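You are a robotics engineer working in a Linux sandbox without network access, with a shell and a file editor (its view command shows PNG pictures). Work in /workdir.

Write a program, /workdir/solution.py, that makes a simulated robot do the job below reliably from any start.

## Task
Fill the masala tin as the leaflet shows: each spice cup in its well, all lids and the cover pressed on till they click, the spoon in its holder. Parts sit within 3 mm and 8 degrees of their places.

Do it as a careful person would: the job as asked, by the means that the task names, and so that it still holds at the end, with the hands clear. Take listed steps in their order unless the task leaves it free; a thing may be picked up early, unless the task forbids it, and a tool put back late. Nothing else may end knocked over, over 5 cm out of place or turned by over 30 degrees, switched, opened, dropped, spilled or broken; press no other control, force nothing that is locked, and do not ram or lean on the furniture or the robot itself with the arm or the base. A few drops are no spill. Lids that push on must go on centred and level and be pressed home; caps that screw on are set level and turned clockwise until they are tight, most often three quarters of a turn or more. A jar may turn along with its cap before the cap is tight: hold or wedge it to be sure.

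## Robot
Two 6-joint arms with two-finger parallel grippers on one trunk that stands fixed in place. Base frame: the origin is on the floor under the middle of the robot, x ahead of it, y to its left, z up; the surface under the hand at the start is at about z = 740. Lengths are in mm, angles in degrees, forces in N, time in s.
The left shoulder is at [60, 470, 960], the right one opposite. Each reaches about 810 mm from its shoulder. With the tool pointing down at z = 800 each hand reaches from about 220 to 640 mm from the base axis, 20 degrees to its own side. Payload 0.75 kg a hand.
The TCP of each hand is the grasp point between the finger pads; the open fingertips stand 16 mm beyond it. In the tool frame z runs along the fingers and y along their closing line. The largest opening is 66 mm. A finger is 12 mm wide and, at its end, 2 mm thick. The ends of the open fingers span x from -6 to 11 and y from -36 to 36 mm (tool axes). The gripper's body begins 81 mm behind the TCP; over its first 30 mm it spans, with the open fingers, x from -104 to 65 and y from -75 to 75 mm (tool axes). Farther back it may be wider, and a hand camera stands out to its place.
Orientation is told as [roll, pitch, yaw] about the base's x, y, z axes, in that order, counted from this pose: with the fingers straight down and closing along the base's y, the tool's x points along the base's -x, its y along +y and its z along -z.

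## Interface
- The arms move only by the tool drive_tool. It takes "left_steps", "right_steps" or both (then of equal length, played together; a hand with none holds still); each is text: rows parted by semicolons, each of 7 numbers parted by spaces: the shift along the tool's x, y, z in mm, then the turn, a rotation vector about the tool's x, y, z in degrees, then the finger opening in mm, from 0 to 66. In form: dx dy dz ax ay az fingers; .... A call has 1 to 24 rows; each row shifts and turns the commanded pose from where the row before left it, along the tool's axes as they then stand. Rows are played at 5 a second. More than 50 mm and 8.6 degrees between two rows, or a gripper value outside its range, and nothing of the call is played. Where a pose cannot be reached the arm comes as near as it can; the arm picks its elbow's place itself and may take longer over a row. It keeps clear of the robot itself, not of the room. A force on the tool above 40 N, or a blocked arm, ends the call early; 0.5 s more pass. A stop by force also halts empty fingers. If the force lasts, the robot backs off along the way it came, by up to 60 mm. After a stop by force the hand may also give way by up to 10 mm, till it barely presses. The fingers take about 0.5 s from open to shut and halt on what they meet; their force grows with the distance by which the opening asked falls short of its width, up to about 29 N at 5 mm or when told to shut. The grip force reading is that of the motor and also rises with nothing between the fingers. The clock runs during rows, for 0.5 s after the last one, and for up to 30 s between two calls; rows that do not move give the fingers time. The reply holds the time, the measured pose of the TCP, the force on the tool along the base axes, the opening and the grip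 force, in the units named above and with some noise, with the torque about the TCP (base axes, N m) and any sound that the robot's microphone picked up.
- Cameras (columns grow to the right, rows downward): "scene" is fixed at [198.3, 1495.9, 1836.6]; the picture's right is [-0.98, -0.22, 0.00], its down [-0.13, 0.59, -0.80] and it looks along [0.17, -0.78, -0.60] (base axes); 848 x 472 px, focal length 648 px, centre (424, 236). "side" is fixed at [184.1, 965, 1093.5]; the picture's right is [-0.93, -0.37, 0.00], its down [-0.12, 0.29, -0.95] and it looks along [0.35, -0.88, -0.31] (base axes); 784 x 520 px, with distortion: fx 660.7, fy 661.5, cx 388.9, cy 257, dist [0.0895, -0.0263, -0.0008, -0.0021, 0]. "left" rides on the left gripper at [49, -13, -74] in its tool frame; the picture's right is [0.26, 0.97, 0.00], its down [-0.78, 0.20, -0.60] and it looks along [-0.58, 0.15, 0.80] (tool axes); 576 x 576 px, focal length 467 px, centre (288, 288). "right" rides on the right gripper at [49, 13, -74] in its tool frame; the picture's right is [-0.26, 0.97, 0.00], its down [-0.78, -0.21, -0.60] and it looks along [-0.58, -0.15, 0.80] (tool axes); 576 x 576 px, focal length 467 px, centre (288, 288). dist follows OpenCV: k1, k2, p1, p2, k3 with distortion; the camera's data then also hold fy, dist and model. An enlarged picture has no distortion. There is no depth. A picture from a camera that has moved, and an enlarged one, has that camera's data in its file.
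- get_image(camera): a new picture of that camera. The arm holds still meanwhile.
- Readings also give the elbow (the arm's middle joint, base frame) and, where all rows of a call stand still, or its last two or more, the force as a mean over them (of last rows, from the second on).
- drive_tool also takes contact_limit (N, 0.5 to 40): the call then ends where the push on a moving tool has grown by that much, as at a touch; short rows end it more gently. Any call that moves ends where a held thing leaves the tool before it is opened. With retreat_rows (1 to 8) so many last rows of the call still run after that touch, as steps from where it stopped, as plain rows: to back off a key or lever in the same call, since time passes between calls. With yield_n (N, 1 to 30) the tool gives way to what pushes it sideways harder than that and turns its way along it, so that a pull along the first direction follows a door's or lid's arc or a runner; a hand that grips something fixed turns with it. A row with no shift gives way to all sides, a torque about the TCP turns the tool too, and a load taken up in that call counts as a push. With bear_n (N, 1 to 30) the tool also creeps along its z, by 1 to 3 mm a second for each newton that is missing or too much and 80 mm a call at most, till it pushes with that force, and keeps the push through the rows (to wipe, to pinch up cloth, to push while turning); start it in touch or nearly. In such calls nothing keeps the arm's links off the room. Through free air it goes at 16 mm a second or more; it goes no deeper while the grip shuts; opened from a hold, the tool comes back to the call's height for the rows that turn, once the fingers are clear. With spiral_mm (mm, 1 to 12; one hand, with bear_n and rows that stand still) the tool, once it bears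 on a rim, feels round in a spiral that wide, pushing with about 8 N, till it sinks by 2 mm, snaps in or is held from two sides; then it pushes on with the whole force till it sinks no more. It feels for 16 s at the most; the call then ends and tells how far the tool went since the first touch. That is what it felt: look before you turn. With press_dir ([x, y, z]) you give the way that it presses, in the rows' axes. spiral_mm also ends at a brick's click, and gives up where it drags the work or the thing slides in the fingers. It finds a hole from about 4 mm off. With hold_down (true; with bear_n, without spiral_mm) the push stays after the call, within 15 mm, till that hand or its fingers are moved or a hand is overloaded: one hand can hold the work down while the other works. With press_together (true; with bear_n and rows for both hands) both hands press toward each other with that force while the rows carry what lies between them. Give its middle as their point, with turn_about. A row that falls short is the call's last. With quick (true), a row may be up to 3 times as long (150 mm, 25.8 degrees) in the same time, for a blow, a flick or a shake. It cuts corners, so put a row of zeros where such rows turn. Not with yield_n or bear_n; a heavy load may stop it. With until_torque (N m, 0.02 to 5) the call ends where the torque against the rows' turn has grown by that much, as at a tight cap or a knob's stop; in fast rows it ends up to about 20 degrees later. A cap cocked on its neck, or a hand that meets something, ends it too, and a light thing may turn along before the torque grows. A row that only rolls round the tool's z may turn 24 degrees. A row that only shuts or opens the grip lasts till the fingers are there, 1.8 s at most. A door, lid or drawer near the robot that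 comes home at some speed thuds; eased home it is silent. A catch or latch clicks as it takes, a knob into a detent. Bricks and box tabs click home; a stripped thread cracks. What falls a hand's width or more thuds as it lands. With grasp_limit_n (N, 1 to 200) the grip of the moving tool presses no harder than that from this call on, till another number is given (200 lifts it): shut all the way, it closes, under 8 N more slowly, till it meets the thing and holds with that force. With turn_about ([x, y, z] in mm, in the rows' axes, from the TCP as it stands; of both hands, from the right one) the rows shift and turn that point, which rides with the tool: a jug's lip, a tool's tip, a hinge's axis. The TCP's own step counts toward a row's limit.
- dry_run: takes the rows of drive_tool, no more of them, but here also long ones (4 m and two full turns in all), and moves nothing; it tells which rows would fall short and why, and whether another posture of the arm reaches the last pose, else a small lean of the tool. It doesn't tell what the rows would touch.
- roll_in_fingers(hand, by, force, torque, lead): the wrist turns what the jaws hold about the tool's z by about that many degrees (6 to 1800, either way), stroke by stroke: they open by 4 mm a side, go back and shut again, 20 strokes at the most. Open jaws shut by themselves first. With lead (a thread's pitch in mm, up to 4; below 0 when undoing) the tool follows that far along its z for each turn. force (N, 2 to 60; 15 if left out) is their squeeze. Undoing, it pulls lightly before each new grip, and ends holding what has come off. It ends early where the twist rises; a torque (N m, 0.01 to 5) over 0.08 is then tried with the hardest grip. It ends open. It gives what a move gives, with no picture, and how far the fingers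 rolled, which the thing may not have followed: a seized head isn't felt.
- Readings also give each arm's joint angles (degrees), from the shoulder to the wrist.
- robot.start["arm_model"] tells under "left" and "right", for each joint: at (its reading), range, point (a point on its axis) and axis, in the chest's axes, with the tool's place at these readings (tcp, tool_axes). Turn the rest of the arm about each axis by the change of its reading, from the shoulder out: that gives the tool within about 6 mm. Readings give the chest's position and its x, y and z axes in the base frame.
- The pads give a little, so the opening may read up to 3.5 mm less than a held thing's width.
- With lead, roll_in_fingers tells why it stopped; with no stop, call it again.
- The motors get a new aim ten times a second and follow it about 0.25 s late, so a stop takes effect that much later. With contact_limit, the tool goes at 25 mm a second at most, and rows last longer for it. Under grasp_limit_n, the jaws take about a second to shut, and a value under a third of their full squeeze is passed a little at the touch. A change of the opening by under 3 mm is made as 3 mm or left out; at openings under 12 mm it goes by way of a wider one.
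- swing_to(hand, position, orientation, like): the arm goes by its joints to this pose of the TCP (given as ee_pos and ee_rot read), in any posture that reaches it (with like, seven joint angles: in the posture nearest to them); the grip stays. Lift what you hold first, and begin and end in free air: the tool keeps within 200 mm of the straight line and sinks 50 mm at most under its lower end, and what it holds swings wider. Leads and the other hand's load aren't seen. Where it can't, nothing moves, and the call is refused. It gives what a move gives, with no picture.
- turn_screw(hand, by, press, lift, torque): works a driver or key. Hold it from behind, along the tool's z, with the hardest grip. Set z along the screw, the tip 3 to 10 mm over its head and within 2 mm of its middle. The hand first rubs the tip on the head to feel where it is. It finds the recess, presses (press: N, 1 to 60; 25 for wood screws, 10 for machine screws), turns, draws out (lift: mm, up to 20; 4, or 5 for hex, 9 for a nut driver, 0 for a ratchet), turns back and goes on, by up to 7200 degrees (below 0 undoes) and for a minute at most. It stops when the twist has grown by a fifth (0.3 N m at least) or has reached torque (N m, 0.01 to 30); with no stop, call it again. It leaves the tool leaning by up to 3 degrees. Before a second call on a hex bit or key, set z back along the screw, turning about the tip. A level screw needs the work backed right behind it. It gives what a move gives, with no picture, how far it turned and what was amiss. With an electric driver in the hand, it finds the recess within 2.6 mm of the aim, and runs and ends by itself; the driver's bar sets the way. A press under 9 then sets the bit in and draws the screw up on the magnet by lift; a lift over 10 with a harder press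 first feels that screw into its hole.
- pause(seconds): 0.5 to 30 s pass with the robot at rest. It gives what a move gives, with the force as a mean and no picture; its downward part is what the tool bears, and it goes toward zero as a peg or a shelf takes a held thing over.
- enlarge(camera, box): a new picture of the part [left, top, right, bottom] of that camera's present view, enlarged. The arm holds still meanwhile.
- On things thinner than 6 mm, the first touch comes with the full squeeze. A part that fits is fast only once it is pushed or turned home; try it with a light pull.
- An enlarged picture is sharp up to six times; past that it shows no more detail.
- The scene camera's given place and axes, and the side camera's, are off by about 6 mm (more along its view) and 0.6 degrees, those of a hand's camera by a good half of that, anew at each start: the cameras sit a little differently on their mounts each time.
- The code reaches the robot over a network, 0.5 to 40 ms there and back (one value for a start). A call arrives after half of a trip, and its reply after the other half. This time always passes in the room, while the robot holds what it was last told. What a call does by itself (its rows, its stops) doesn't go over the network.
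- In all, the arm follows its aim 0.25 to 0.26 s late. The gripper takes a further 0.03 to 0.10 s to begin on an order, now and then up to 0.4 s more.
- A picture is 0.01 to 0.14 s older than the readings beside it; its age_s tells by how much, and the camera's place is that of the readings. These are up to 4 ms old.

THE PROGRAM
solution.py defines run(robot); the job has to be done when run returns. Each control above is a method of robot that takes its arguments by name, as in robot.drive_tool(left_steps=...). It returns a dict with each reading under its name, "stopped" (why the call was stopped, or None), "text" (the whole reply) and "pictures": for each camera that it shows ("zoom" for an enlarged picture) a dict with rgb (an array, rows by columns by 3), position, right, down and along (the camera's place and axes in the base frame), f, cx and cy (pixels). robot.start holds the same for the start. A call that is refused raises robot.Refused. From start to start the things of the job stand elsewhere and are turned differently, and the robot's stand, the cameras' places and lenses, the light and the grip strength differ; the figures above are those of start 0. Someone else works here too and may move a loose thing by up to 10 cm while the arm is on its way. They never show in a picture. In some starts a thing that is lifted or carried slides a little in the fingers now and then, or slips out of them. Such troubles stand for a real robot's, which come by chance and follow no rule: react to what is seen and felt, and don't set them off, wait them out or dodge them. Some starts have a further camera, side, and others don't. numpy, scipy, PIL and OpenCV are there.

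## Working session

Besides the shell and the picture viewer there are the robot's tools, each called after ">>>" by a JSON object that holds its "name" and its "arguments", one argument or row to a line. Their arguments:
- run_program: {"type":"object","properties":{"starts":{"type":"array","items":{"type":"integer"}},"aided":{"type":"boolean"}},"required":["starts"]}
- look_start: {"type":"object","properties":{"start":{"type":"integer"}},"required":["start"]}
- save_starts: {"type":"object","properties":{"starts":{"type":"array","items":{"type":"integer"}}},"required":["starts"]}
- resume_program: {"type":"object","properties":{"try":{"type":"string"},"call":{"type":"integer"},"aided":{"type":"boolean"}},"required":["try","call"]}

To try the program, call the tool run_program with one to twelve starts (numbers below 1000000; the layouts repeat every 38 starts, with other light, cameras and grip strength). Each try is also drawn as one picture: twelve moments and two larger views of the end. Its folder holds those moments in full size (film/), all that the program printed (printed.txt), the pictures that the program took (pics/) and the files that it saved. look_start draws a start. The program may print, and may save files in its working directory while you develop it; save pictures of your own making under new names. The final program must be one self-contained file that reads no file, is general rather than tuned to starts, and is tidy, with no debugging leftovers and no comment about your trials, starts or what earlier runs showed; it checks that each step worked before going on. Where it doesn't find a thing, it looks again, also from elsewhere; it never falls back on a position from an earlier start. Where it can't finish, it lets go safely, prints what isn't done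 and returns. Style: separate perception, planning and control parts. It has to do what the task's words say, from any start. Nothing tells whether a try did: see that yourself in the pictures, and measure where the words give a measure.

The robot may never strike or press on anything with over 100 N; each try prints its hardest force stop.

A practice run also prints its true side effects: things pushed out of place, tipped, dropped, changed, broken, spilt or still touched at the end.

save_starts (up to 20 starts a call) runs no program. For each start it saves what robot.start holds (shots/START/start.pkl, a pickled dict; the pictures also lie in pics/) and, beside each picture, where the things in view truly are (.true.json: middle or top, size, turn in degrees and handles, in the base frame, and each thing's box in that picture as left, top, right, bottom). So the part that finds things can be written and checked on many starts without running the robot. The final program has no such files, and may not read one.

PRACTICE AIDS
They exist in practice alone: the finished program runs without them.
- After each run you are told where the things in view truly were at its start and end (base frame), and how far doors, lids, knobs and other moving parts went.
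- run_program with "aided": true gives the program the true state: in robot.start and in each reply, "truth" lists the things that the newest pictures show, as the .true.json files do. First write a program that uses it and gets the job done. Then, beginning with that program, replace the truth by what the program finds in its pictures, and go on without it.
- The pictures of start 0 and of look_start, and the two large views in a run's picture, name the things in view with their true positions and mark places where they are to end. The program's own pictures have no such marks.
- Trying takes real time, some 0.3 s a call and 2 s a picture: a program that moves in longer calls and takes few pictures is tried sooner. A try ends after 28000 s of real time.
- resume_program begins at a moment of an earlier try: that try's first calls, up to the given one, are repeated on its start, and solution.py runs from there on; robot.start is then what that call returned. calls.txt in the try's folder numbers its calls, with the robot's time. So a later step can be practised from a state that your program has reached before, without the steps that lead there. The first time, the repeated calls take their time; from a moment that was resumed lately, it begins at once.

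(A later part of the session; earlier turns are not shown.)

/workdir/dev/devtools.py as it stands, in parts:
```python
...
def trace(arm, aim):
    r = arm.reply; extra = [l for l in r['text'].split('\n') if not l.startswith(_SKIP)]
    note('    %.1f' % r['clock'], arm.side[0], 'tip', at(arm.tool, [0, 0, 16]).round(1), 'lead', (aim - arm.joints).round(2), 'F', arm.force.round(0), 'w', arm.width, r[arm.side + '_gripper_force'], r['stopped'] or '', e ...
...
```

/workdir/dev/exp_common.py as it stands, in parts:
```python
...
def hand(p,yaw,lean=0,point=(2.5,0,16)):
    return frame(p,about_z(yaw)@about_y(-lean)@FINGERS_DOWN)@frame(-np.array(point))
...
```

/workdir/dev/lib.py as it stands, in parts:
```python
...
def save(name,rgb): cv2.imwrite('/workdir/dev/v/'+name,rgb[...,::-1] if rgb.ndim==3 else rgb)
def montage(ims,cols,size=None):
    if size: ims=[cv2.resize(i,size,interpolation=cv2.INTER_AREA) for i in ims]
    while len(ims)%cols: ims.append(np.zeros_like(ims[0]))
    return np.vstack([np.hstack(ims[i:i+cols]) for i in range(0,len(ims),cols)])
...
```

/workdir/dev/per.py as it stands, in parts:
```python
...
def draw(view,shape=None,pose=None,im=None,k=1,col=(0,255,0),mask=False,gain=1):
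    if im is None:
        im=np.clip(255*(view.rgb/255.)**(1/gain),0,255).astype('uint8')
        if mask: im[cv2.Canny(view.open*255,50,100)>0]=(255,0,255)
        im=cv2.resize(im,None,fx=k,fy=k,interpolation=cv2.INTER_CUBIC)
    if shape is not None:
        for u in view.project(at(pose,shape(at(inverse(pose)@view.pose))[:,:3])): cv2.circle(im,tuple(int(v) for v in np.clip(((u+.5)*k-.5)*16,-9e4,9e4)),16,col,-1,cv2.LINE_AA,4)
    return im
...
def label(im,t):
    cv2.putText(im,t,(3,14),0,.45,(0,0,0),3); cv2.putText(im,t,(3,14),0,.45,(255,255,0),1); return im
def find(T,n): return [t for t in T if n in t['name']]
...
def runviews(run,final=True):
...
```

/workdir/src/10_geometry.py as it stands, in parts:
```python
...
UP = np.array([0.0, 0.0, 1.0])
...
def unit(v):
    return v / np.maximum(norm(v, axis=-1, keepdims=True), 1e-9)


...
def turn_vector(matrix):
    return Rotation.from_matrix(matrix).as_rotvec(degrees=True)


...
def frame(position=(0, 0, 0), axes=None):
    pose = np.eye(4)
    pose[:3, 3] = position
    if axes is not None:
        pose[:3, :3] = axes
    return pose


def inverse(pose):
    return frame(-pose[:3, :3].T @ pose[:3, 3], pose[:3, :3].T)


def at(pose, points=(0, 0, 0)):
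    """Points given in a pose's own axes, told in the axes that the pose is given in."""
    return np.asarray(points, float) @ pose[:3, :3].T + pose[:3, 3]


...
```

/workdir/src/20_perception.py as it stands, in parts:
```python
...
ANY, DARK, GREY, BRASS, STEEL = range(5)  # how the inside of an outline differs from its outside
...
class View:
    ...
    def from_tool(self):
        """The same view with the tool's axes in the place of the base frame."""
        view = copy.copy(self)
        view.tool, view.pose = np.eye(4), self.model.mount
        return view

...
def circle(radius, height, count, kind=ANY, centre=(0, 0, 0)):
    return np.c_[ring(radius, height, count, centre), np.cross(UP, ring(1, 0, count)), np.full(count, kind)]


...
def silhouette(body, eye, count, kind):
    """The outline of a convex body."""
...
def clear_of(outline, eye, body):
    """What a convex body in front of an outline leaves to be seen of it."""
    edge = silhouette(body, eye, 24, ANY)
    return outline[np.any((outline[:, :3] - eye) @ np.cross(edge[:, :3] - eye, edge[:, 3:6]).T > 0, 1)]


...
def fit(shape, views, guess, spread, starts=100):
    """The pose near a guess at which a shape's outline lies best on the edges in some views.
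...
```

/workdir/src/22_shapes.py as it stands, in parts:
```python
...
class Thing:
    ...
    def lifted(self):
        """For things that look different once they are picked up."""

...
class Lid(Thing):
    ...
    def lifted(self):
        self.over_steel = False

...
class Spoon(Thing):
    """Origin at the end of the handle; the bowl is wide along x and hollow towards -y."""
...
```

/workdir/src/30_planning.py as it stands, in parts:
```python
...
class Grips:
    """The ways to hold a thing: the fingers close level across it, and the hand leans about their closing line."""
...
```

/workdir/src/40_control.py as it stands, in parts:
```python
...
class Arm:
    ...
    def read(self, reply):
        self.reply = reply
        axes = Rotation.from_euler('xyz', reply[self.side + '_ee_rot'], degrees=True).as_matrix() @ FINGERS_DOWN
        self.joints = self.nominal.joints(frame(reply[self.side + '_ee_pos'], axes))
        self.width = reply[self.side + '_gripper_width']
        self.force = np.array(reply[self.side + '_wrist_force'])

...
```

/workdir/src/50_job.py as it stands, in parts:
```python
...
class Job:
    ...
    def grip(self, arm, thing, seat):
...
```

>>> {"name": "run_program", "arguments": {
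  "starts": [0,1,2,3,4,5,6,7,8,9],
  "aided": true
}}

```text
start 0: the program ran to its end; ended at 766 s after 554 calls; force stops 0; side effects: none; picture: runs/018_start0/film.png
truly, at the start (base frame, mm): round spice tin middle [523.0, 50.0, 772.0], turned 3.0 degrees; cardamom cup middle [413.0, 315.0, 766.0], turned -90.0 degrees; turmeric cup middle [292.0, 197.0, 766.0], turned -93.0 degrees; chilli cup middle [501.0, 431.0, 766.0], turned 91.0 degrees; rock salt cup middle [324.0, 497.0, 758.0], turned -1.0 degrees; mustard seed cup middle [413.0, 230.0, 766.0], turned -90.0 degrees; rose petal cup middle [329.0, 315.0, 766.0], turned -90.0 degrees; cumin cup middle [413.0, 400.0, 766.0], turned -90.0 degrees; brass spice spoon middle [581.0, 230.0, 787.0], turned -90.0 degrees; clear cup lid middle [507.0, 333.0, 759.0], turned -145.0 degrees; clear cup lid middle [500.0, 250.0, 759.0], turned -97.0 degrees; clear cup lid middle [600.0, 400.0, 759.0], turned -30.0 degrees; clear cup lid middle [734.0, 305.0, 751.0], turned -92.0 degrees; clear cup lid middle [344.0, -137.0, 757.0], turned -158.0 degrees; clear cup lid middle [297.0, -273.0, 759.0], turned 11.0 degrees; clear cup lid middle [285.0, -385.0, 758.0], turned -120.0 degrees
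truly, at the end (base frame, mm): round spice tin middle [366.0, 35.0, 772.0], turned 4.0 degrees; cardamom cup middle [354.0, 33.0, 762.0], turned -95.0 degrees; turmeric cup middle [405.0, 69.0, 762.0], turned -173.0 degrees; chilli cup middle [349.0, 96.0, 762.0], turned 38.0 degrees; rock salt cup middle [298.0, 61.0, 762.0], turned -75.0 degrees; mustard seed cup middle [303.0, -1.0, 762.0], turned -154.0 degrees; rose petal cup middle [358.0, -28.0, 762.0], turned 0.0 degrees; cumin cup middle [409.0, 7.0, 762.0], turned 136.0 degrees; brass spice spoon middle [283.0, 484.0, 779.0], turned 0.0 degrees; clear cup lid middle [358.0, -28.0, 785.0], turned -17.0 degrees; clear cup lid middle [349.0, 96.0, 785.0], turned -116.0 degrees; clear cup lid middle [303.0, -1.0, 785.0], turned -72.0 degrees; clear cup lid middle [354.0, 33.0, 785.0], turned -166.0 degrees; clear cup lid middle [298.0, 61.0, 785.0], turned 118.0 degrees; clear cup lid middle [409.0, 7.0, 785.0], turned 109.0 degrees; clear cup lid middle [405.0, 69.0, 785.0], turned 40.0 degrees
setback: the spoon holder was not found
setback: the tin is not where it was
setback: the tin is not where it was
setback: the tin is not where it was
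setback: the tin is not where it was
setback: the tin is not where it was
Giving up: the tin is not where it was
Not done: spoon

start 1: the program ran to its end; ended at 344 s after 156 calls; force stops 0; side effects: none; picture: runs/018_start1/film.png
truly, at the start (base frame, mm): round spice tin middle [497.0, -63.0, 772.0], turned -99.0 degrees; cardamom cup middle [335.0, 397.0, 758.0], turned 7.0 degrees; turmeric cup middle [283.0, 123.0, 765.0], turned -16.0 degrees; chilli cup middle [555.0, 360.0, 763.0], turned -151.0 degrees; rock salt cup middle [452.0, 395.0, 758.0], turned -94.0 degrees; mustard seed cup middle [413.0, 130.0, 766.0], turned -90.0 degrees; rose petal cup middle [392.0, 226.0, 766.0], turned -96.0 degrees; cumin cup middle [300.0, 256.0, 766.0], turned 98.0 degrees; brass spice spoon middle [581.0, 130.0, 787.0], turned -90.0 degrees; clear cup lid middle [505.0, 255.0, 759.0], turned 5.0 degrees; clear cup lid middle [497.0, 130.0, 759.0], turned 90.0 degrees; clear cup lid middle [693.0, 291.0, 751.0], turned 53.0 degrees; clear cup lid middle [581.0, 215.0, 759.0], turned 90.0 degrees; clear cup lid middle [333.0, -263.0, 759.0], turned -119.0 degrees; clear cup lid middle [323.0, -388.0, 759.0], turned 93.0 degrees; clear cup lid middle [292.0, -477.0, 759.0], turned -18.0 degrees
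truly, at the end (base frame, mm): round spice tin middle [497.0, -63.0, 772.0], turned -99.0 degrees; cardamom cup middle [335.0, 397.0, 758.0], turned 7.0 degrees; turmeric cup middle [283.0, 123.0, 765.0], turned -16.0 degrees; chilli cup middle [555.0, 360.0, 763.0], turned -151.0 degrees; rock salt cup middle [452.0, 395.0, 758.0], turned -94.0 degrees; mustard seed cup middle [413.0, 130.0, 766.0], turned -90.0 degrees; rose petal cup middle [392.0, 226.0, 766.0], turned -96.0 degrees; cumin cup middle [300.0, 256.0, 766.0], turned 98.0 degrees; brass spice spoon middle [581.0, 130.0, 787.0], turned -90.0 degrees; clear cup lid middle [505.0, 255.0, 759.0], turned 5.0 degrees; clear cup lid middle [497.0, 130.0, 759.0], turned 90.0 degrees; clear cup lid middle [693.0, 291.0, 751.0], turned 53.0 degrees; clear cup lid middle [581.0, 215.0, 759.0], turned 90.0 degrees; clear cup lid middle [333.0, -263.0, 759.0], turned -119.0 degrees; clear cup lid middle [323.0, -388.0, 759.0], turned 93.0 degrees; clear cup lid middle [292.0, -477.0, 759.0], turned -18.0 degrees
setback: the lid was not found
setback: the lid was not found
Giving up: the lid was not found
Not done: cardamom cup, rock salt cup, chilli cup, turmeric cup, cumin cup, rose petal cup, mustard cup, lid, lid, lid, lid, lid, lid, lid, cover, spoon

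start 2: the program ran to its end; ended at 814 s after 581 calls; force stops 0; side effects: none; picture: runs/018_start2/film.png
truly, at the start (base frame, mm): round spice tin middle [493.0, 21.0, 772.0], turned -79.0 degrees; cardamom cup middle [413.0, 315.0, 766.0], turned -90.0 degrees; turmeric cup middle [318.0, 173.0, 764.0], turned 85.0 degrees; chilli cup middle [313.0, 401.0, 766.0], turned 47.0 degrees; rock salt cup middle [372.0, 500.0, 758.0], turned -145.0 degrees; mustard seed cup middle [413.0, 230.0, 766.0], turned -90.0 degrees; rose petal cup middle [340.0, 302.0, 766.0], turned 165.0 degrees; cumin cup middle [413.0, 400.0, 766.0], turned -90.0 degrees; brass spice spoon middle [581.0, 230.0, 787.0], turned -90.0 degrees; clear cup lid middle [503.0, 503.0, 751.0], turned -152.0 degrees; clear cup lid middle [490.0, 244.0, 759.0], turned -104.0 degrees; clear cup lid middle [617.0, 419.0, 759.0], turned -105.0 degrees; clear cup lid middle [731.0, 338.0, 751.0], turned 106.0 degrees; clear cup lid middle [327.0, -172.0, 759.0], turned -149.0 degrees; clear cup lid middle [327.0, -439.0, 751.0], turned 91.0 degrees; clear cup lid middle [300.0, -354.0, 759.0], turned 151.0 degrees
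truly, at the end (base frame, mm): round spice tin middle [349.0, 14.0, 772.0], turned -78.0 degrees; cardamom cup middle [345.0, 27.0, 762.0], turned -87.0 degrees; turmeric cup middle [387.0, -18.0, 762.0], turned 112.0 degrees; chilli cup middle [406.0, 39.0, 762.0], turned -114.0 degrees; rock salt cup middle [364.0, 85.0, 762.0], turned 31.0 degrees; mustard seed cup middle [304.0, 72.0, 762.0], turned 122.0 degrees; rose petal cup middle [286.0, 14.0, 762.0], turned 122.0 degrees; cumin cup middle [327.0, -31.0, 762.0], turned -15.0 degrees; brass spice spoon middle [289.0, 590.0, 779.0], turned -1.0 degrees; clear cup lid middle [406.0, 39.0, 785.0], turned 120.0 degrees; clear cup lid middle [304.0, 72.0, 785.0], turned -164.0 degrees; clear cup lid middle [364.0, 85.0, 785.0], turned 95.0 degrees; clear cup lid middle [345.0, 27.0, 785.0], turned 31.0 degrees; clear cup lid middle [327.0, -31.0, 785.0], turned -122.0 degrees; clear cup lid middle [286.0, 14.0, 785.0], turned 87.0 degrees; clear cup lid middle [387.0, -18.0, 785.0], turned -94.0 degrees
setback: the spoon holder was not found
setback: the tin is not where it was
setback: the tin is not where it was
setback: the tin is not where it was
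setback: the tin is not where it was
setback: the tin is not where it was
Giving up: the tin is not where it was
Not done: spoon

start 3: the program ran to its end; ended at 692 s after 519 calls; force stops 0; side effects: none; picture: runs/018_start3/film.png
truly, at the start (base frame, mm): round spice tin middle [502.0, 99.0, 772.0], turned -174.0 degrees; cardamom cup middle [450.0, 408.0, 766.0], turned 147.0 degrees; turmeric cup middle [340.0, 272.0, 766.0], turned 104.0 degrees; chilli cup middle [424.0, 509.0, 763.0], turned 98.0 degrees; rock salt cup middle [329.0, 450.0, 766.0], turned -90.0 degrees; mustard seed cup middle [413.0, 280.0, 766.0], turned -90.0 degrees; rose petal cup middle [329.0, 365.0, 766.0], turned -90.0 degrees; cumin cup middle [319.0, 557.0, 758.0], turned 74.0 degrees; brass spice spoon middle [581.0, 280.0, 787.0], turned -90.0 degrees; clear cup lid middle [528.0, 555.0, 751.0], turned 150.0 degrees; clear cup lid middle [500.0, 314.0, 759.0], turned -13.0 degrees; clear cup lid middle [607.0, 453.0, 759.0], turned 111.0 degrees; clear cup lid middle [744.0, 329.0, 751.0], turned 168.0 degrees; clear cup lid middle [418.0, -94.0, 757.0], turned -164.0 degrees; clear cup lid middle [319.0, -226.0, 759.0], turned 86.0 degrees; clear cup lid middle [325.0, -331.0, 759.0], turned -157.0 degrees
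truly, at the end (base frame, mm): round spice tin middle [336.0, 35.0, 772.0], turned -174.0 degrees; cardamom cup middle [350.0, 36.0, 762.0], turned 63.0 degrees; turmeric cup middle [299.0, 0.0, 762.0], turned 87.0 degrees; chilli cup middle [356.0, -25.0, 762.0], turned -103.0 degrees; rock salt cup middle [405.0, 11.0, 762.0], turned 92.0 degrees; mustard seed cup middle [399.0, 72.0, 762.0], turned -82.0 degrees; rose petal cup middle [342.0, 97.0, 762.0], turned -129.0 degrees; cumin cup middle [292.0, 61.0, 762.0], turned 18.0 degrees; brass spice spoon middle [278.0, 532.0, 779.0], turned -1.0 degrees; clear cup lid middle [405.0, 11.0, 785.0], turned -119.0 degrees; clear cup lid middle [399.0, 72.0, 785.0], turned -75.0 degrees; clear cup lid middle [342.0, 97.0, 785.0], turned 83.0 degrees; clear cup lid middle [350.0, 36.0, 785.0], turned 83.0 degrees; clear cup lid middle [299.0, 0.0, 785.0], turned 137.0 degrees; clear cup lid middle [356.0, -25.0, 785.0], turned 145.0 degrees; clear cup lid middle [292.0, 61.0, 785.0], turned 151.0 degrees
setback: the lid is no longer under the hand
setback: the spoon is no longer under the hand
setback: the tin is not where it was
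setback: the tin is not where it was
setback: the tin is not where it was
setback: the tin is not where it was
Giving up: the tin is not where it was
Not done: spoon

start 4: the program ran to its end; ended at 711 s after 552 calls; force stops 0; side effects: db spoon on the floor; picture: runs/018_start4/film.png
truly, at the start (base frame, mm): round spice tin middle [572.0, 44.0, 772.0], turned -88.0 degrees; cardamom cup middle [513.0, 365.0, 766.0], turned -90.0 degrees; turmeric cup middle [429.0, 238.0, 766.0], turned -91.0 degrees; chilli cup middle [524.0, 548.0, 758.0], turned 153.0 degrees; rock salt cup middle [437.0, 502.0, 765.0], turned 107.0 degrees; mustard seed cup middle [513.0, 280.0, 766.0], turned -90.0 degrees; rose petal cup middle [429.0, 365.0, 766.0], turned -90.0 degrees; cumin cup middle [658.0, 550.0, 758.0], turned 9.0 degrees; brass spice spoon middle [681.0, 280.0, 787.0], turned -90.0 degrees; clear cup lid middle [525.0, 442.0, 759.0], turned 10.0 degrees; clear cup lid middle [605.0, 263.0, 759.0], turned 89.0 degrees; clear cup lid middle [630.0, 448.0, 759.0], turned -91.0 degrees; clear cup lid middle [657.0, 365.0, 759.0], turned 60.0 degrees; clear cup lid middle [445.0, -152.0, 759.0], turned 74.0 degrees; clear cup lid middle [431.0, -234.0, 759.0], turned 93.0 degrees; clear cup lid middle [401.0, -316.0, 759.0], turned 121.0 degrees
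truly, at the end (base frame, mm): round spice tin middle [447.0, 31.0, 772.0], turned -85.0 degrees; cardamom cup middle [446.0, 43.0, 762.0], turned -125.0 degrees; turmeric cup middle [482.0, -7.0, 762.0], turned 141.0 degrees; chilli cup middle [508.0, 49.0, 762.0], turned 40.0 degrees; rock salt cup middle [472.0, 100.0, 762.0], turned -121.0 degrees; mustard seed cup middle [411.0, 93.0, 762.0], turned 176.0 degrees; rose petal cup middle [385.0, 38.0, 762.0], turned -140.0 degrees; cumin cup middle [420.0, -13.0, 762.0], turned -84.0 degrees; brass spice spoon middle [753.0, 1269.0, 4.0], turned 81.0 degrees; clear cup lid middle [472.0, 100.0, 785.0], turned -113.0 degrees; clear cup lid middle [446.0, 43.0, 785.0], turned 40.0 degrees; clear cup lid middle [411.0, 93.0, 785.0], turned -70.0 degrees; clear cup lid middle [508.0, 49.0, 785.0], turned 27.0 degrees; clear cup lid middle [385.0, 38.0, 785.0], turned -20.0 degrees; clear cup lid middle [420.0, -13.0, 785.0], turned 0.0 degrees; clear cup lid middle [482.0, -7.0, 785.0], turned -60.0 degrees
setback: the lid did not click
setback: the tin is not where it was
setback: the tin is not where it was
setback: the tin is not where it was
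setback: the tin is not where it was
setback: the tin is not where it was
Giving up: the tin is not where it was
Not done: spoon

start 5: the program ran to its end; ended at 707 s after 516 calls; force stops 0; side effects: none; picture: runs/018_start5/film.png
truly, at the start (base frame, mm): round spice tin middle [488.0, -26.0, 772.0], turned 28.0 degrees; cardamom cup middle [413.0, 265.0, 766.0], turned -90.0 degrees; turmeric cup middle [276.0, 172.0, 763.0], turned 20.0 degrees; chilli cup middle [497.0, 350.0, 766.0], turned -90.0 degrees; rock salt cup middle [303.0, 402.0, 765.0], turned 7.0 degrees; mustard seed cup middle [413.0, 180.0, 766.0], turned -90.0 degrees; rose petal cup middle [540.0, 456.0, 758.0], turned 9.0 degrees; cumin cup middle [406.0, 441.0, 758.0], turned 81.0 degrees; brass spice spoon middle [581.0, 180.0, 787.0], turned -90.0 degrees; clear cup lid middle [497.0, 265.0, 759.0], turned 90.0 degrees; clear cup lid middle [279.0, 277.0, 756.0], turned 48.0 degrees; clear cup lid middle [733.0, 248.0, 751.0], turned 58.0 degrees; clear cup lid middle [523.0, 186.0, 759.0], turned 156.0 degrees; clear cup lid middle [335.0, -210.0, 759.0], turned -172.0 degrees; clear cup lid middle [285.0, -296.0, 758.0], turned -26.0 degrees; clear cup lid middle [329.0, -410.0, 759.0], turned 90.0 degrees
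truly, at the end (base frame, mm): round spice tin middle [357.0, 26.0, 772.0], turned 31.0 degrees; cardamom cup middle [346.0, 18.0, 762.0], turned -103.0 degrees; turmeric cup middle [376.0, 72.0, 762.0], turned -46.0 degrees; chilli cup middle [315.0, 72.0, 762.0], turned -177.0 degrees; rock salt cup middle [284.0, 18.0, 762.0], turned 6.0 degrees; mustard seed cup middle [316.0, -35.0, 762.0], turned 130.0 degrees; rose petal cup middle [377.0, -33.0, 762.0], turned 72.0 degrees; cumin cup middle [407.0, 21.0, 762.0], turned -56.0 degrees; brass spice spoon middle [303.0, 430.0, 779.0], turned -1.0 degrees; clear cup lid middle [315.0, 72.0, 785.0], turned 53.0 degrees; clear cup lid middle [376.0, 72.0, 785.0], turned -32.0 degrees; clear cup lid middle [346.0, 18.0, 785.0], turned -17.0 degrees; clear cup lid middle [316.0, -35.0, 785.0], turned -179.0 degrees; clear cup lid middle [284.0, 18.0, 785.0], turned 161.0 degrees; clear cup lid middle [407.0, 21.0, 785.0], turned 114.0 degrees; clear cup lid middle [377.0, -33.0, 785.0], turned -165.0 degrees
setback: the tin is not where it was
setback: the tin is not where it was
setback: the tin is not where it was
setback: the tin is not where it was
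setback: the tin is not where it was
Giving up: the tin is not where it was
Not done: spoon

start 6: the program ran to its end; ended at 766 s after 536 calls; force stops 0; side effects: none; picture: runs/018_start6/film.png
truly, at the start (base frame, mm): round spice tin middle [449.0, 0.0, 772.0], turned -84.0 degrees; cardamom cup middle [492.0, 499.0, 758.0], turned -167.0 degrees; turmeric cup middle [300.0, 213.0, 766.0], turned -52.0 degrees; chilli cup middle [310.0, 502.0, 758.0], turned 120.0 degrees; rock salt cup middle [298.0, 386.0, 766.0], turned 176.0 degrees; mustard seed cup middle [399.0, 209.0, 766.0], turned -64.0 degrees; rose petal cup middle [410.0, 330.0, 766.0], turned -174.0 degrees; cumin cup middle [414.0, 467.0, 762.0], turned 90.0 degrees; brass spice spoon middle [581.0, 230.0, 787.0], turned -90.0 degrees; clear cup lid middle [497.0, 315.0, 759.0], turned 90.0 degrees; clear cup lid middle [493.0, 168.0, 755.0], turned -4.0 degrees; clear cup lid middle [696.0, 418.0, 751.0], turned 100.0 degrees; clear cup lid middle [673.0, 323.0, 751.0], turned 104.0 degrees; clear cup lid middle [299.0, -184.0, 759.0], turned -48.0 degrees; clear cup lid middle [301.0, -284.0, 759.0], turned 90.0 degrees; clear cup lid middle [306.0, -405.0, 759.0], turned -108.0 degrees
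truly, at the end (base frame, mm): round spice tin middle [351.0, 15.0, 772.0], turned -84.0 degrees; cardamom cup middle [350.0, 28.0, 762.0], turned 76.0 degrees; turmeric cup middle [386.0, -21.0, 762.0], turned 68.0 degrees; chilli cup middle [412.0, 35.0, 762.0], turned -30.0 degrees; rock salt cup middle [374.0, 85.0, 762.0], turned 54.0 degrees; mustard seed cup middle [313.0, 78.0, 762.0], turned 155.0 degrees; rose petal cup middle [290.0, 22.0, 762.0], turned 139.0 degrees; cumin cup middle [326.0, -28.0, 762.0], turned 134.0 degrees; brass spice spoon middle [314.0, 574.0, 779.0], turned 0.0 degrees; clear cup lid middle [350.0, 28.0, 785.0], turned 87.0 degrees; clear cup lid middle [313.0, 78.0, 785.0], turned 15.0 degrees; clear cup lid middle [412.0, 35.0, 785.0], turned 86.0 degrees; clear cup lid middle [374.0, 85.0, 785.0], turned -126.0 degrees; clear cup lid middle [326.0, -28.0, 785.0], turned -39.0 degrees; clear cup lid middle [290.0, 22.0, 785.0], turned 45.0 degrees; clear cup lid middle [386.0, -21.0, 785.0], turned 7.0 degrees
setback: the spoon holder was not found
setback: the chilli cup is no longer under the hand
setback: the tin is not where it was
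setback: the tin is not where it was
setback: the tin is not where it was
setback: the tin is not where it was
setback: the tin is not where it was
Giving up: the tin is not where it was
Not done: spoon

start 7: the program ran to its end; ended at 748 s after 532 calls; force stops 0; side effects: none; picture: runs/018_start7/film.png
truly, at the start (base frame, mm): round spice tin middle [416.0, 67.0, 772.0], turned -178.0 degrees; cardamom cup middle [413.0, 315.0, 766.0], turned -90.0 degrees; turmeric cup middle [340.0, 256.0, 766.0], turned -96.0 degrees; chilli cup middle [497.0, 400.0, 766.0], turned -90.0 degrees; rock salt cup middle [388.0, 452.0, 765.0], turned 56.0 degrees; mustard seed cup middle [413.0, 230.0, 766.0], turned -90.0 degrees; rose petal cup middle [331.0, 343.0, 766.0], turned 9.0 degrees; cumin cup middle [590.0, 500.0, 758.0], turned -39.0 degrees; brass spice spoon middle [581.0, 230.0, 787.0], turned -90.0 degrees; clear cup lid middle [497.0, 315.0, 759.0], turned 90.0 degrees; clear cup lid middle [497.0, 230.0, 759.0], turned 90.0 degrees; clear cup lid middle [610.0, 404.0, 759.0], turned 175.0 degrees; clear cup lid middle [704.0, 291.0, 751.0], turned 49.0 degrees; clear cup lid middle [301.0, -214.0, 759.0], turned -22.0 degrees; clear cup lid middle [312.0, -292.0, 759.0], turned 90.0 degrees; clear cup lid middle [319.0, -409.0, 759.0], turned -84.0 degrees
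truly, at the end (base frame, mm): round spice tin middle [337.0, 24.0, 772.0], turned -180.0 degrees; cardamom cup middle [351.0, 23.0, 762.0], turned -121.0 degrees; turmeric cup middle [298.0, -7.0, 762.0], turned 180.0 degrees; chilli cup middle [350.0, -37.0, 762.0], turned 77.0 degrees; rock salt cup middle [404.0, -7.0, 762.0], turned 79.0 degrees; mustard seed cup middle [403.0, 56.0, 762.0], turned -75.0 degrees; rose petal cup middle [350.0, 86.0, 762.0], turned -85.0 degrees; cumin cup middle [297.0, 55.0, 762.0], turned -93.0 degrees; brass spice spoon middle [288.0, 477.0, 779.0], turned 0.0 degrees; clear cup lid middle [351.0, 23.0, 785.0], turned 89.0 degrees; clear cup lid middle [350.0, 86.0, 785.0], turned -8.0 degrees; clear cup lid middle [403.0, 56.0, 785.0], turned 91.0 degrees; clear cup lid middle [404.0, -7.0, 785.0], turned 24.0 degrees; clear cup lid middle [298.0, -7.0, 785.0], turned -43.0 degrees; clear cup lid middle [350.0, -37.0, 785.0], turned 146.0 degrees; clear cup lid middle [297.0, 55.0, 785.0], turned -145.0 degrees
setback: the tin is not where it was
setback: the tin is not where it was
setback: the tin is not where it was
setback: the tin is not where it was
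setback: the tin is not where it was
Giving up: the tin is not where it was
Not done: spoon

start 8: the program ran to its end; ended at 752 s after 536 calls; force stops 0; side effects: none; picture: runs/018_start8/film.png
truly, at the start (base frame, mm): round spice tin middle [547.0, -105.0, 772.0], turned -179.0 degrees; cardamom cup middle [421.0, 295.0, 766.0], turned 102.0 degrees; turmeric cup middle [379.0, 130.0, 766.0], turned -90.0 degrees; chilli cup middle [558.0, 276.0, 766.0], turned 174.0 degrees; rock salt cup middle [636.0, 390.0, 758.0], turned -177.0 degrees; mustard seed cup middle [461.0, 147.0, 766.0], turned -168.0 degrees; rose petal cup middle [379.0, 215.0, 766.0], turned -90.0 degrees; cumin cup middle [530.0, 391.0, 758.0], turned -155.0 degrees; brass spice spoon middle [631.0, 130.0, 787.0], turned -90.0 degrees; clear cup lid middle [376.0, 388.0, 751.0], turned 10.0 degrees; clear cup lid middle [547.0, 130.0, 759.0], turned 90.0 degrees; clear cup lid middle [631.0, 300.0, 759.0], turned 90.0 degrees; clear cup lid middle [631.0, 215.0, 759.0], turned 90.0 degrees; clear cup lid middle [357.0, -270.0, 759.0], turned -23.0 degrees; clear cup lid middle [361.0, -388.0, 759.0], turned 157.0 degrees; clear cup lid middle [364.0, -479.0, 759.0], turned -153.0 degrees
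truly, at the end (base frame, mm): round spice tin middle [379.0, -21.0, 772.0], turned -178.0 degrees; cardamom cup middle [392.0, -22.0, 762.0], turned 118.0 degrees; turmeric cup middle [340.0, -52.0, 762.0], turned 16.0 degrees; chilli cup middle [393.0, -82.0, 762.0], turned 137.0 degrees; rock salt cup middle [446.0, -50.0, 762.0], turned -150.0 degrees; mustard seed cup middle [444.0, 11.0, 762.0], turned 94.0 degrees; rose petal cup middle [390.0, 41.0, 762.0], turned -153.0 degrees; cumin cup middle [338.0, 8.0, 762.0], turned 141.0 degrees; brass spice spoon middle [593.0, 397.0, 744.0], turned 94.0 degrees; clear cup lid middle [390.0, 41.0, 785.0], turned -45.0 degrees; clear cup lid middle [338.0, 8.0, 785.0], turned 99.0 degrees; clear cup lid middle [392.0, -22.0, 785.0], turned 51.0 degrees; clear cup lid middle [444.0, 11.0, 785.0], turned 94.0 degrees; clear cup lid middle [340.0, -52.0, 785.0], turned -29.0 degrees; clear cup lid middle [393.0, -82.0, 785.0], turned -128.0 degrees; clear cup lid middle [446.0, -50.0, 785.0], turned -24.0 degrees
setback: the tin is not where it was
setback: the tin is not where it was
setback: the tin is not where it was
setback: the tin is not where it was
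setback: the tin is not where it was
Giving up: the tin is not where it was
Not done: spoon

start 9: the program ran to its end; ended at 675 s after 495 calls; force stops 0; side effects: none; picture: runs/018_start9/film.png
truly, at the start (base frame, mm): round spice tin middle [480.0, -11.0, 772.0], turned 172.0 degrees; cardamom cup middle [363.0, 312.0, 766.0], turned -59.0 degrees; turmeric cup middle [300.0, 170.0, 763.0], turned 61.0 degrees; chilli cup middle [479.0, 490.0, 758.0], turned 177.0 degrees; rock salt cup middle [581.0, 489.0, 758.0], turned -154.0 degrees; mustard seed cup middle [413.0, 230.0, 766.0], turned -90.0 degrees; rose petal cup middle [302.0, 485.0, 758.0], turned 138.0 degrees; cumin cup middle [396.0, 497.0, 758.0], turned -158.0 degrees; brass spice spoon middle [581.0, 230.0, 787.0], turned -90.0 degrees; clear cup lid middle [500.0, 350.0, 759.0], turned -91.0 degrees; clear cup lid middle [497.0, 230.0, 759.0], turned 90.0 degrees; clear cup lid middle [717.0, 302.0, 751.0], turned -11.0 degrees; clear cup lid middle [618.0, 293.0, 759.0], turned -6.0 degrees; clear cup lid middle [330.0, -209.0, 759.0], turned 84.0 degrees; clear cup lid middle [304.0, -351.0, 759.0], turned -86.0 degrees; clear cup lid middle [300.0, -434.0, 756.0], turned 92.0 degrees
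truly, at the end (base frame, mm): round spice tin middle [332.0, 26.0, 772.0], turned 173.0 degrees; cardamom cup middle [345.0, 25.0, 762.0], turned -74.0 degrees; turmeric cup middle [289.0, 0.0, 762.0], turned -11.0 degrees; chilli cup middle [337.0, -37.0, 762.0], turned 22.0 degrees; rock salt cup middle [395.0, -12.0, 762.0], turned -152.0 degrees; mustard seed cup middle [401.0, 48.0, 762.0], turned -80.0 degrees; rose petal cup middle [352.0, 85.0, 762.0], turned 38.0 degrees; cumin cup middle [295.0, 60.0, 762.0], turned 125.0 degrees; brass spice spoon middle [290.0, 480.0, 779.0], turned -1.0 degrees; clear cup lid middle [345.0, 25.0, 785.0], turned -93.0 degrees; clear cup lid middle [401.0, 48.0, 785.0], turned 48.0 degrees; clear cup lid middle [395.0, -12.0, 785.0], turned -31.0 degrees; clear cup lid middle [352.0, 85.0, 785.0], turned -26.0 degrees; clear cup lid middle [337.0, -37.0, 785.0], turned 127.0 degrees; clear cup lid middle [289.0, 0.0, 785.0], turned -93.0 degrees; clear cup lid middle [295.0, 60.0, 785.0], turned 123.0 degrees
setback: the tin is not where it was
setback: the tin is not where it was
setback: the tin is not where it was
setback: the tin is not where it was
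setback: the tin is not where it was
Giving up: the tin is not where it was
Not done: spoon
```

```bash
cd /workdir/dev; for s in 0 5; do awk '/===== spoon/{f=1} f' ../runs/018_start$s/trace.txt | grep -v " tip " | cut -c1-140 | head -22; done; grep -h -A1 "locate cover" ../runs/018_start*/trace.txt | grep " tin"
```

```text
===== spoon 0
tin place [356.15  30.33 740.26] [346.  24. 740.] 50.690221278160955 42.488890868524784 528.7356327123036 570.9725249461997
  view 153 l look_at<inspect<try_to_install<persist
  locate spoon (np.float64(0.61), array([586.7 , 223.57, 745.81]), np.float64(1.2))
pick spoon left 0.36 [ 22.02  51.89  54.68   9.25  69.8  -70.54] lean -12
  view 154 l grip<try_to_install<persist<install
  before grip 0.45 1.0 [0.01 0.99 0.23] 1.0
  view 155 l check_load<lift<try_to_install<persist
  in hand 0.11 0.22 0.77 [15.81  0.   70.6 ] [17.53  0.51 70.18] [-0.18 -0.55  0.  ]
place spoon [0.25] [0]
  view 156 l check_load<hover<set_down<try_to_install
  in hand 0.11 0.18 0.75 [15.81  0.   70.6 ] [16.42  0.4  70.48] [-0.43 -1.84  0.  ]
  tin 0.86 0.04 [357.83  30.05 740.46] 3.8 0.1
  tin again None
SETBACK the tin is not where it was
  view 157 l look_at<find_tin<try_to_install<persist
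  tin 0.65 0.72 [357.27  29.64 739.59] 3.9 0.1
place spoon [0.12] [0]
  view 158 l check_load<hover<set_down<try_to_install
  in hand 0.16 0.22 0.7 [15.81  0.   70.6 ] [15.5   0.03 70.95] [-0.71 -2.29 -0.  ]
  tin 0.84 0.03 [358.21  29.41 740.23] 4.0 0.0
  tin again None
===== spoon 0
tin place [351.56  21.55 740.28] [350.  24. 740.] 48.66312850477625 47.51086051433234 533.5263588366391 573.5815884711722
  view 138 l look_at<inspect<try_to_install<persist
  locate spoon (np.float64(0.64), array([587.14, 186.04, 745.01]), np.float64(0.6))
pick spoon left 0.42 [ 23.65  55.69  47.78  16.37  71.07 -69.56] lean -16
  view 139 l grip<try_to_install<persist<install
  before grip 0.53 1.0 [-0.95 -2.35 -0.44] 0.5
  view 140 l check_load<lift<try_to_install<persist
  in hand 0.18 0.57 0.56 [20.14  0.   69.52] [16.81  0.53 70.69] [ 0.81  1.07 -0.  ]
place spoon [0.36] [0]
  view 141 l check_load<hover<set_down<try_to_install
  in hand 0.51 0.54 0.56 [16.81  0.53 70.69] [16.61  0.59 72.28] [-0.31  0.49 -0.  ]
  tin 0.85 0.04 [351.35  22.82 740.12] 31.0 0.1
  tin again None
SETBACK the tin is not where it was
  view 142 l look_at<find_tin<try_to_install<persist
  tin 0.61 0.77 [352.31  22.57 740.  ] 30.9 0.2
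place spoon [0.22] [0]
  view 143 l check_load<hover<set_down<try_to_install
  in hand 0.45 0.56 0.55 [16.82  0.54 70.69] [16.82  0.8  71.2 ] [-0.47  1.21 -0.  ]
  tin 0.0 0.0 [352.31  22.57 740.  ] 30.9 0.0
  tin again None
  tin 0.67 0.88 [356.15  30.33 740.26] 4.1 0.4
  tin 0.61 0.9 [350.9   28.08 740.12] -77.7 0.4
  tin 0.65 0.93 [347.61  33.13 740.18] -173.3 0.3
  tin 0.69 0.88 [454.81  38.16 739.59] -85.3 0.3
  tin 0.67 0.9 [351.56  21.55 740.28] 30.7 0.2
  tin 0.61 0.9 [356.06  28.55 740.57] -83.4 0.5
  tin 0.71 0.86 [354.32  27.82 740.01] -179.4 0.3
  tin 0.66 0.89 [397.87 -25.29 739.87] -179.1 0.3
  tin 0.67 0.87 [345.91  23.27 740.04] 173.8 0.1
```

```bash
cd /workdir/dev && cat >> per.py <<'E'

import re
def section(run,start,end='====='):
    t=open('/workdir/runs/%s/trace.txt'%run).read(); i=t.index(start); j=t.find(end,i+len(start)); return t[i:j if j>0 else None]
def viewnos(text,tag=''): return [int(n) for n in re.findall(r'view (\d+) . '+tag,text)]
def vecs(line): return [np.array(x.replace(',',' ').split(),float) for x in re.findall(r'\[([-\d., e]+)\]',line)]
E
cat > t.py <<'E'
from per import *
ims=[]
for s in (0,2,3,4,5,6,7,8,9):
    run='018_start%d'%s; V=runviews(run); t=section(run,'===== spoon'); n=viewnos(t,'check_load')
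    for i in n[:2]:
        ims.append(label(draw(V[i],gain=1.3)[20:350,150:430].copy(),'%d:%d'%(s,i)))
    print(s,re.findall('lean.*',t)[-1],re.findall('before grip.*',t)[-1],re.findall('in hand.*',t)[0])
save('z.png',montage(ims,6))
E
python t.py
```

```text
0 lean -12 before grip 0.45 1.0 [0.01 0.99 0.23] 1.0 in hand 0.11 0.22 0.77 [15.81  0.   70.6 ] [17.53  0.51 70.18] [-0.18 -0.55  0.  ]
2 lean -20 before grip 0.43 0.95 [ 0.12 -0.79 -0.01] 2.1 in hand 0.34 0.55 0.65 [24.39  0.   68.14] [23.74  0.44 68.99] [ 0.44  3.25 -0.  ]
3 lean -4 before grip 0.45 1.0 [-0.53  1.7   0.41] 0.6 in hand 0.06 0.3 0.66 [ 6.96  0.   71.84] [ 7.42  0.56 72.91] [-0.   -1.64  0.  ]
4 lean -40 before grip 0.62 0.54 [-0.56 -0.01  0.68] 0.9 in hand 0.38 0.67 0.57 [43.64  0.   57.03] [43.47 -0.26 59.27] [-0.92  5.73  0.  ]
5 lean -16 before grip 0.53 1.0 [-0.95 -2.35 -0.44] 0.5 in hand 0.18 0.57 0.56 [20.14  0.   69.52] [16.81  0.53 70.69] [ 0.81  1.07 -0.  ]
6 lean -20 before grip 0.52 0.92 [-1.66 -2.22  0.14] 0.6 in hand 0.18 0.36 0.53 [24.39  0.   68.14] [25.71  0.97 67.36] [ 0.23  6.48 -0.01]
7 lean -8 before grip 0.43 1.0 [-0.97  1.51  0.71] 0.2 in hand 0.07 0.49 0.49 [11.41  0.   71.38] [14.09  1.59 70.77] [0.37 7.07 0.  ]
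8 lean -28 before grip 0.52 0.81 [-0.22  0.84  0.64] 1.1 in hand 0.18 0.52 0.54 [32.55  0.   64.51] [33.41  1.41 63.31] [ 0.65  7.85 -0.01]
9 lean -4 before grip 0.47 1.0 [-0.45  1.12  0.12] 0.4 in hand 0.1 0.59 0.47 [ 6.96  0.   71.84] [ 8.87  1.21 70.89] [0.11 5.28 0.  ]
```

View /workdir/dev/v/z.png

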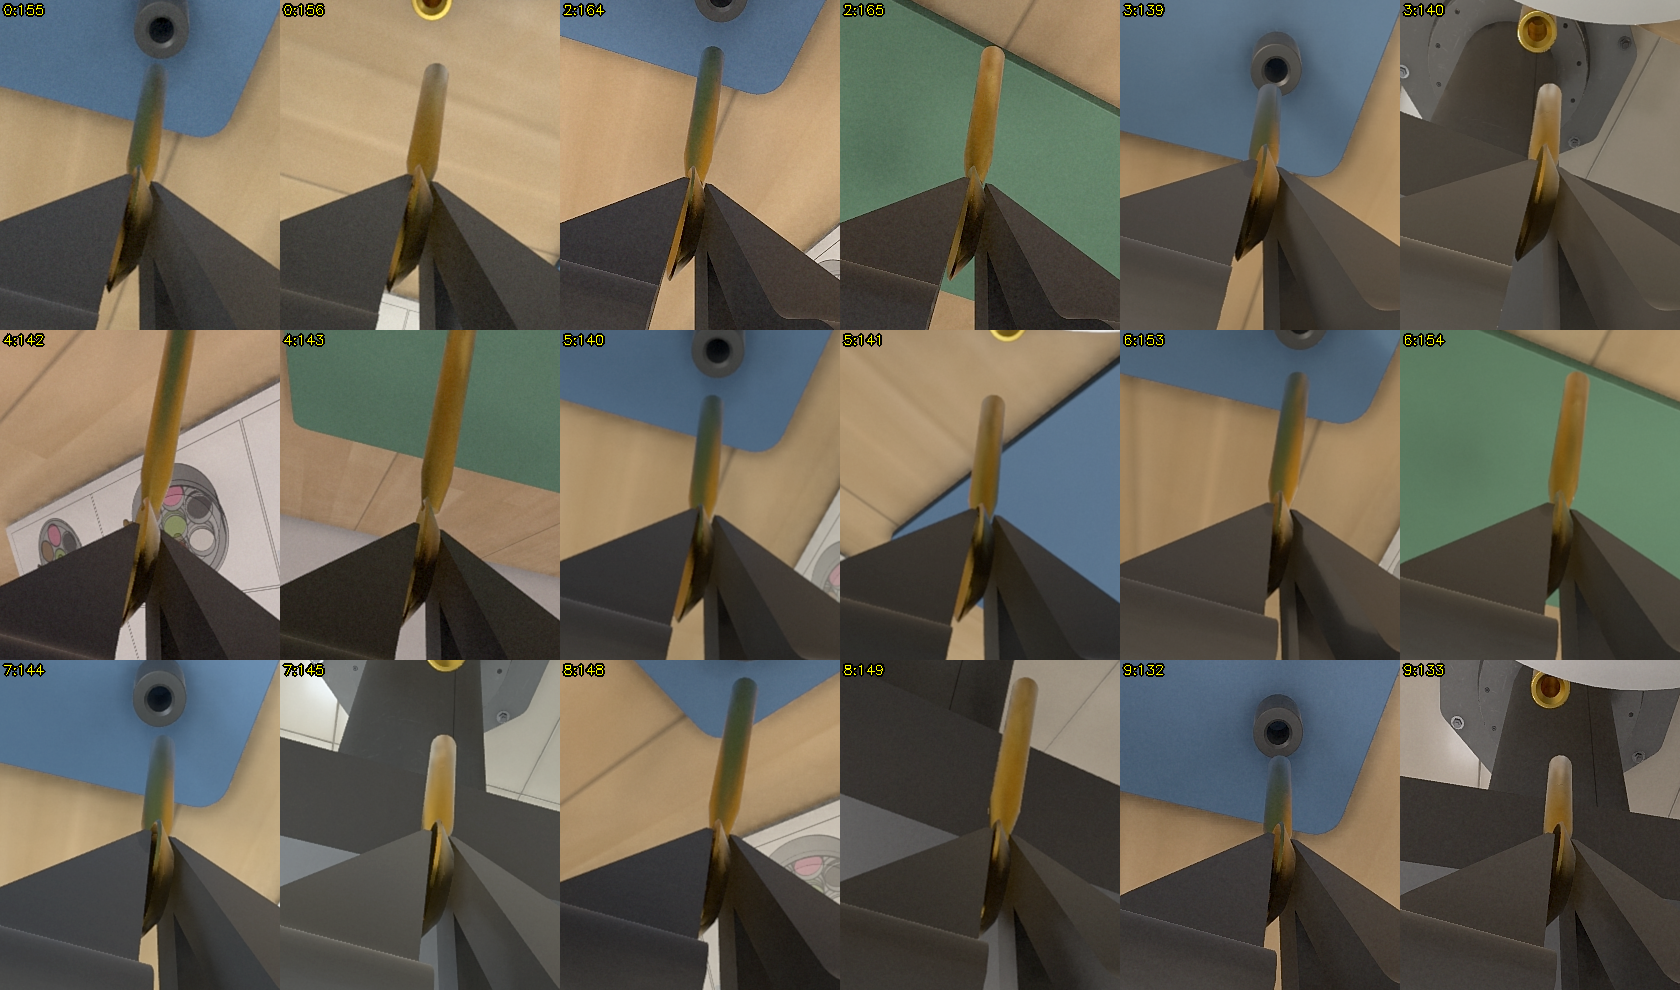

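```bash
cd /workdir/dev && cat > t.py <<'E'
from per import *
ims=[]; S=Spoon(); S.lifted()
def shape(eye):
    handle = silhouette(S.handle, eye, 40, ANY)
    end = circle(3.3, 0, 40); end = end[end[:, :2] @ unit(eye[:2]) > 1.5]
    return np.vstack([clear_of(handle[handle[:,2]<46], eye, S.bowl), end, silhouette(S.bowl, eye, 30, ANY)])
for s in (0,2,3,4,5,6,7,8,9):
    run='018_start%d'%s; V=runviews(run); t=section(run,'===== spoon'); n=viewnos(t,'check_load')
    lean=int(re.findall('lean (.*)',t)[-1]); g=Grips(S); 
    for side in (0,1):
        held=inverse(g.tools[(lean+48)//4*2+side]); out=[]
        for i in n[:4]:
            v=V[i].from_tool()
            r=fit(shape,[v],held@frame([0,0,64]) if 0 else held,(2.5,.7,2.5,2,6,0),200) if 0 else None
            sh=lambda eye: shape(eye+UP*64)-[0,0,64,0,0,0,0]
            r=fit(sh,[v],held@frame(UP*64),(2,.7,2,1.5,5,0),200); r=fit(sh,[v],r.pose,(1,.4,1,1,3,0),30); p=r.pose@frame(-UP*64)
            out+=[round(r.support,2),(at(p)-at(held)).round(1),round(turn_vector((p@inverse(held))[:3,:3])[1],1),'|']
            if i in n[:2] and side==0: ims.append(label(draw(v,shape,p,k=2,gain=1.3)[40:680,440:740].copy(),'%d:%d'%(s,i)))
        print(s,side,*out)
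save('z.png',montage(ims[:12],6))
E
python t.py
```

```text
0 0 0.58 [-0.3  2.3 -1.6] 1.7 | 0.8 [-0.1  2.6 -0.7] 1.1 | 0.82 [-0.1  2.6 -1. ] 1.2 | 0.79 [-0.2  2.6 -0.8] 1.1 |
0 1 0.55 [-0.4  2.4 -1.3] 1.5 | 0.8 [ 0.2  2.4 -2.2] 2.0 | 0.75 [-0.2  2.7 -0.6] 0.3 | 0.7 [-0.3  2.5 -0.6] 0.6 |
2 0 0.76 [-0.4  0.3  0.7] 0.8 | 0.75 [-0.3  0.3  0.4] 0.1 | 0.71 [-0.   0.3  0.3] 0.4 | 0.73 [0.3 0.4 0.3] 1.2 |
2 1 0.7 [-0.2  0.2 -0.3] 1.0 | 0.76 [ 0.   0.2 -1. ] 1.5 | 0.72 [ 0.3  0.2 -1.3] 1.7 | 0.7 [ 0.4  0.3 -0.4] 0.8 |
3 0 0.63 [-0.4  2.2  0.2] -0.3 | 0.74 [-0.2  2.1 -0.7] -0.5 | 0.78 [-0.2  2.  -0.7] -0.3 | 0.78 [-0.2  2.  -0.8] -0.3 |
3 1 0.59 [-0.3  2.2  0.1] 0.2 | 0.7 [-0.1  2.1 -0.8] -0.3 | 0.75 [-0.   2.  -1.2] 0.6 | 0.75 [-0.2  2.  -0.6] -0.2 |
4 0 0.7 [-0.6 -0.2  1.2] -0.2 | 0.56 [-2.7  0.2  1.8] -1.9 | 0.58 [-2.8  0.4  1.9] -2.2 | 0.58 [-2.7  0.4  2.1] -2.3 |
4 1 0.69 [-0.6 -0.2  1.5] -0.6 | 0.51 [-1.5  0.   0.6] -0.2 | 0.55 [-2.7  0.4  1.6] -1.7 | 0.55 [-1.3  0.1  0.2] 0.2 |
5 0 0.66 [-3.  -0.1  0. ] -0.9 | 0.8 [-2.6  0.3 -0.3] -0.4 | 0.77 [-2.7  1.  -0.2] -0.3 | 0.76 [-2.1  0.6  0.8] -0.8 |
5 1 0.62 [-3.2  0.1  0.9] -1.7 | 0.73 [-2.8  0.3  0.2] -1.0 | 0.7 [-3.   1.   0.7] -2.0 | 0.73 [-1.9  0.5 -0. ] -0.3 |
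6 0 0.71 [-1.5  2.2 -0. ] 0.9 | 0.73 [-1.1  2.  -1. ] 1.4 | 0.73 [-0.9  1.8 -1.2] 1.5 | 0.71 [-0.8  1.7 -1.3] 1.5 |
6 1 0.68 [-1.5  2.2 -0.1] 1.1 | 0.73 [-1.   2.  -1.1] 1.6 | 0.72 [-0.9  1.9 -1. ] 1.3 | 0.7 [-0.7  1.7 -1.6] 1.9 |
7 0 0.6 [-0.7  2.3 -1.1] 0.6 | 0.75 [-0.2  2.3 -1.9] 0.7 | 0.74 [-0.2  2.5 -1.8] 0.6 | 0.75 [-0.2  2.6 -1.9] 0.7 |
7 1 0.57 [-0.8  2.4 -0.5] 0.3 | 0.71 [-0.2  2.4 -1.6] 0.7 | 0.71 [-0.1  2.4 -2. ] 0.7 | 0.72 [-0.1  2.5 -2. ] 0.8 |
8 0 0.77 [-4.   2.3  0.2] -1.0 | 0.48 [ 5.   0.2 -3.2] 5.4 | 0.79 [-3.8  2.3 -0.5] -1.5 | 0.78 [-3.9  2.3 -0.6] -1.5 |
8 1 0.75 [-4.1  2.4  0.8] -1.8 | 0.78 [-3.9  2.3 -0.1] -1.7 | 0.75 [-4.   2.4  0.6] -2.7 | 0.76 [-4.   2.4  0.6] -2.9 |
9 0 0.7 [-0.5  1.8 -1.1] 0.7 | 0.81 [-0.5  2.  -1.1] -0.0 | 0.81 [-0.5  2.1 -1.2] -0.0 | 0.8 [-0.5  2.2 -1.1] -0.1 |
9 1 0.69 [-0.6  1.9 -0.9] 0.5 | 0.79 [-0.3  1.9 -1.7] 0.7 | 0.81 [-0.2  2.  -1.9] 0.9 | 0.79 [-0.3  2.1 -1.8] 0.8 |
```

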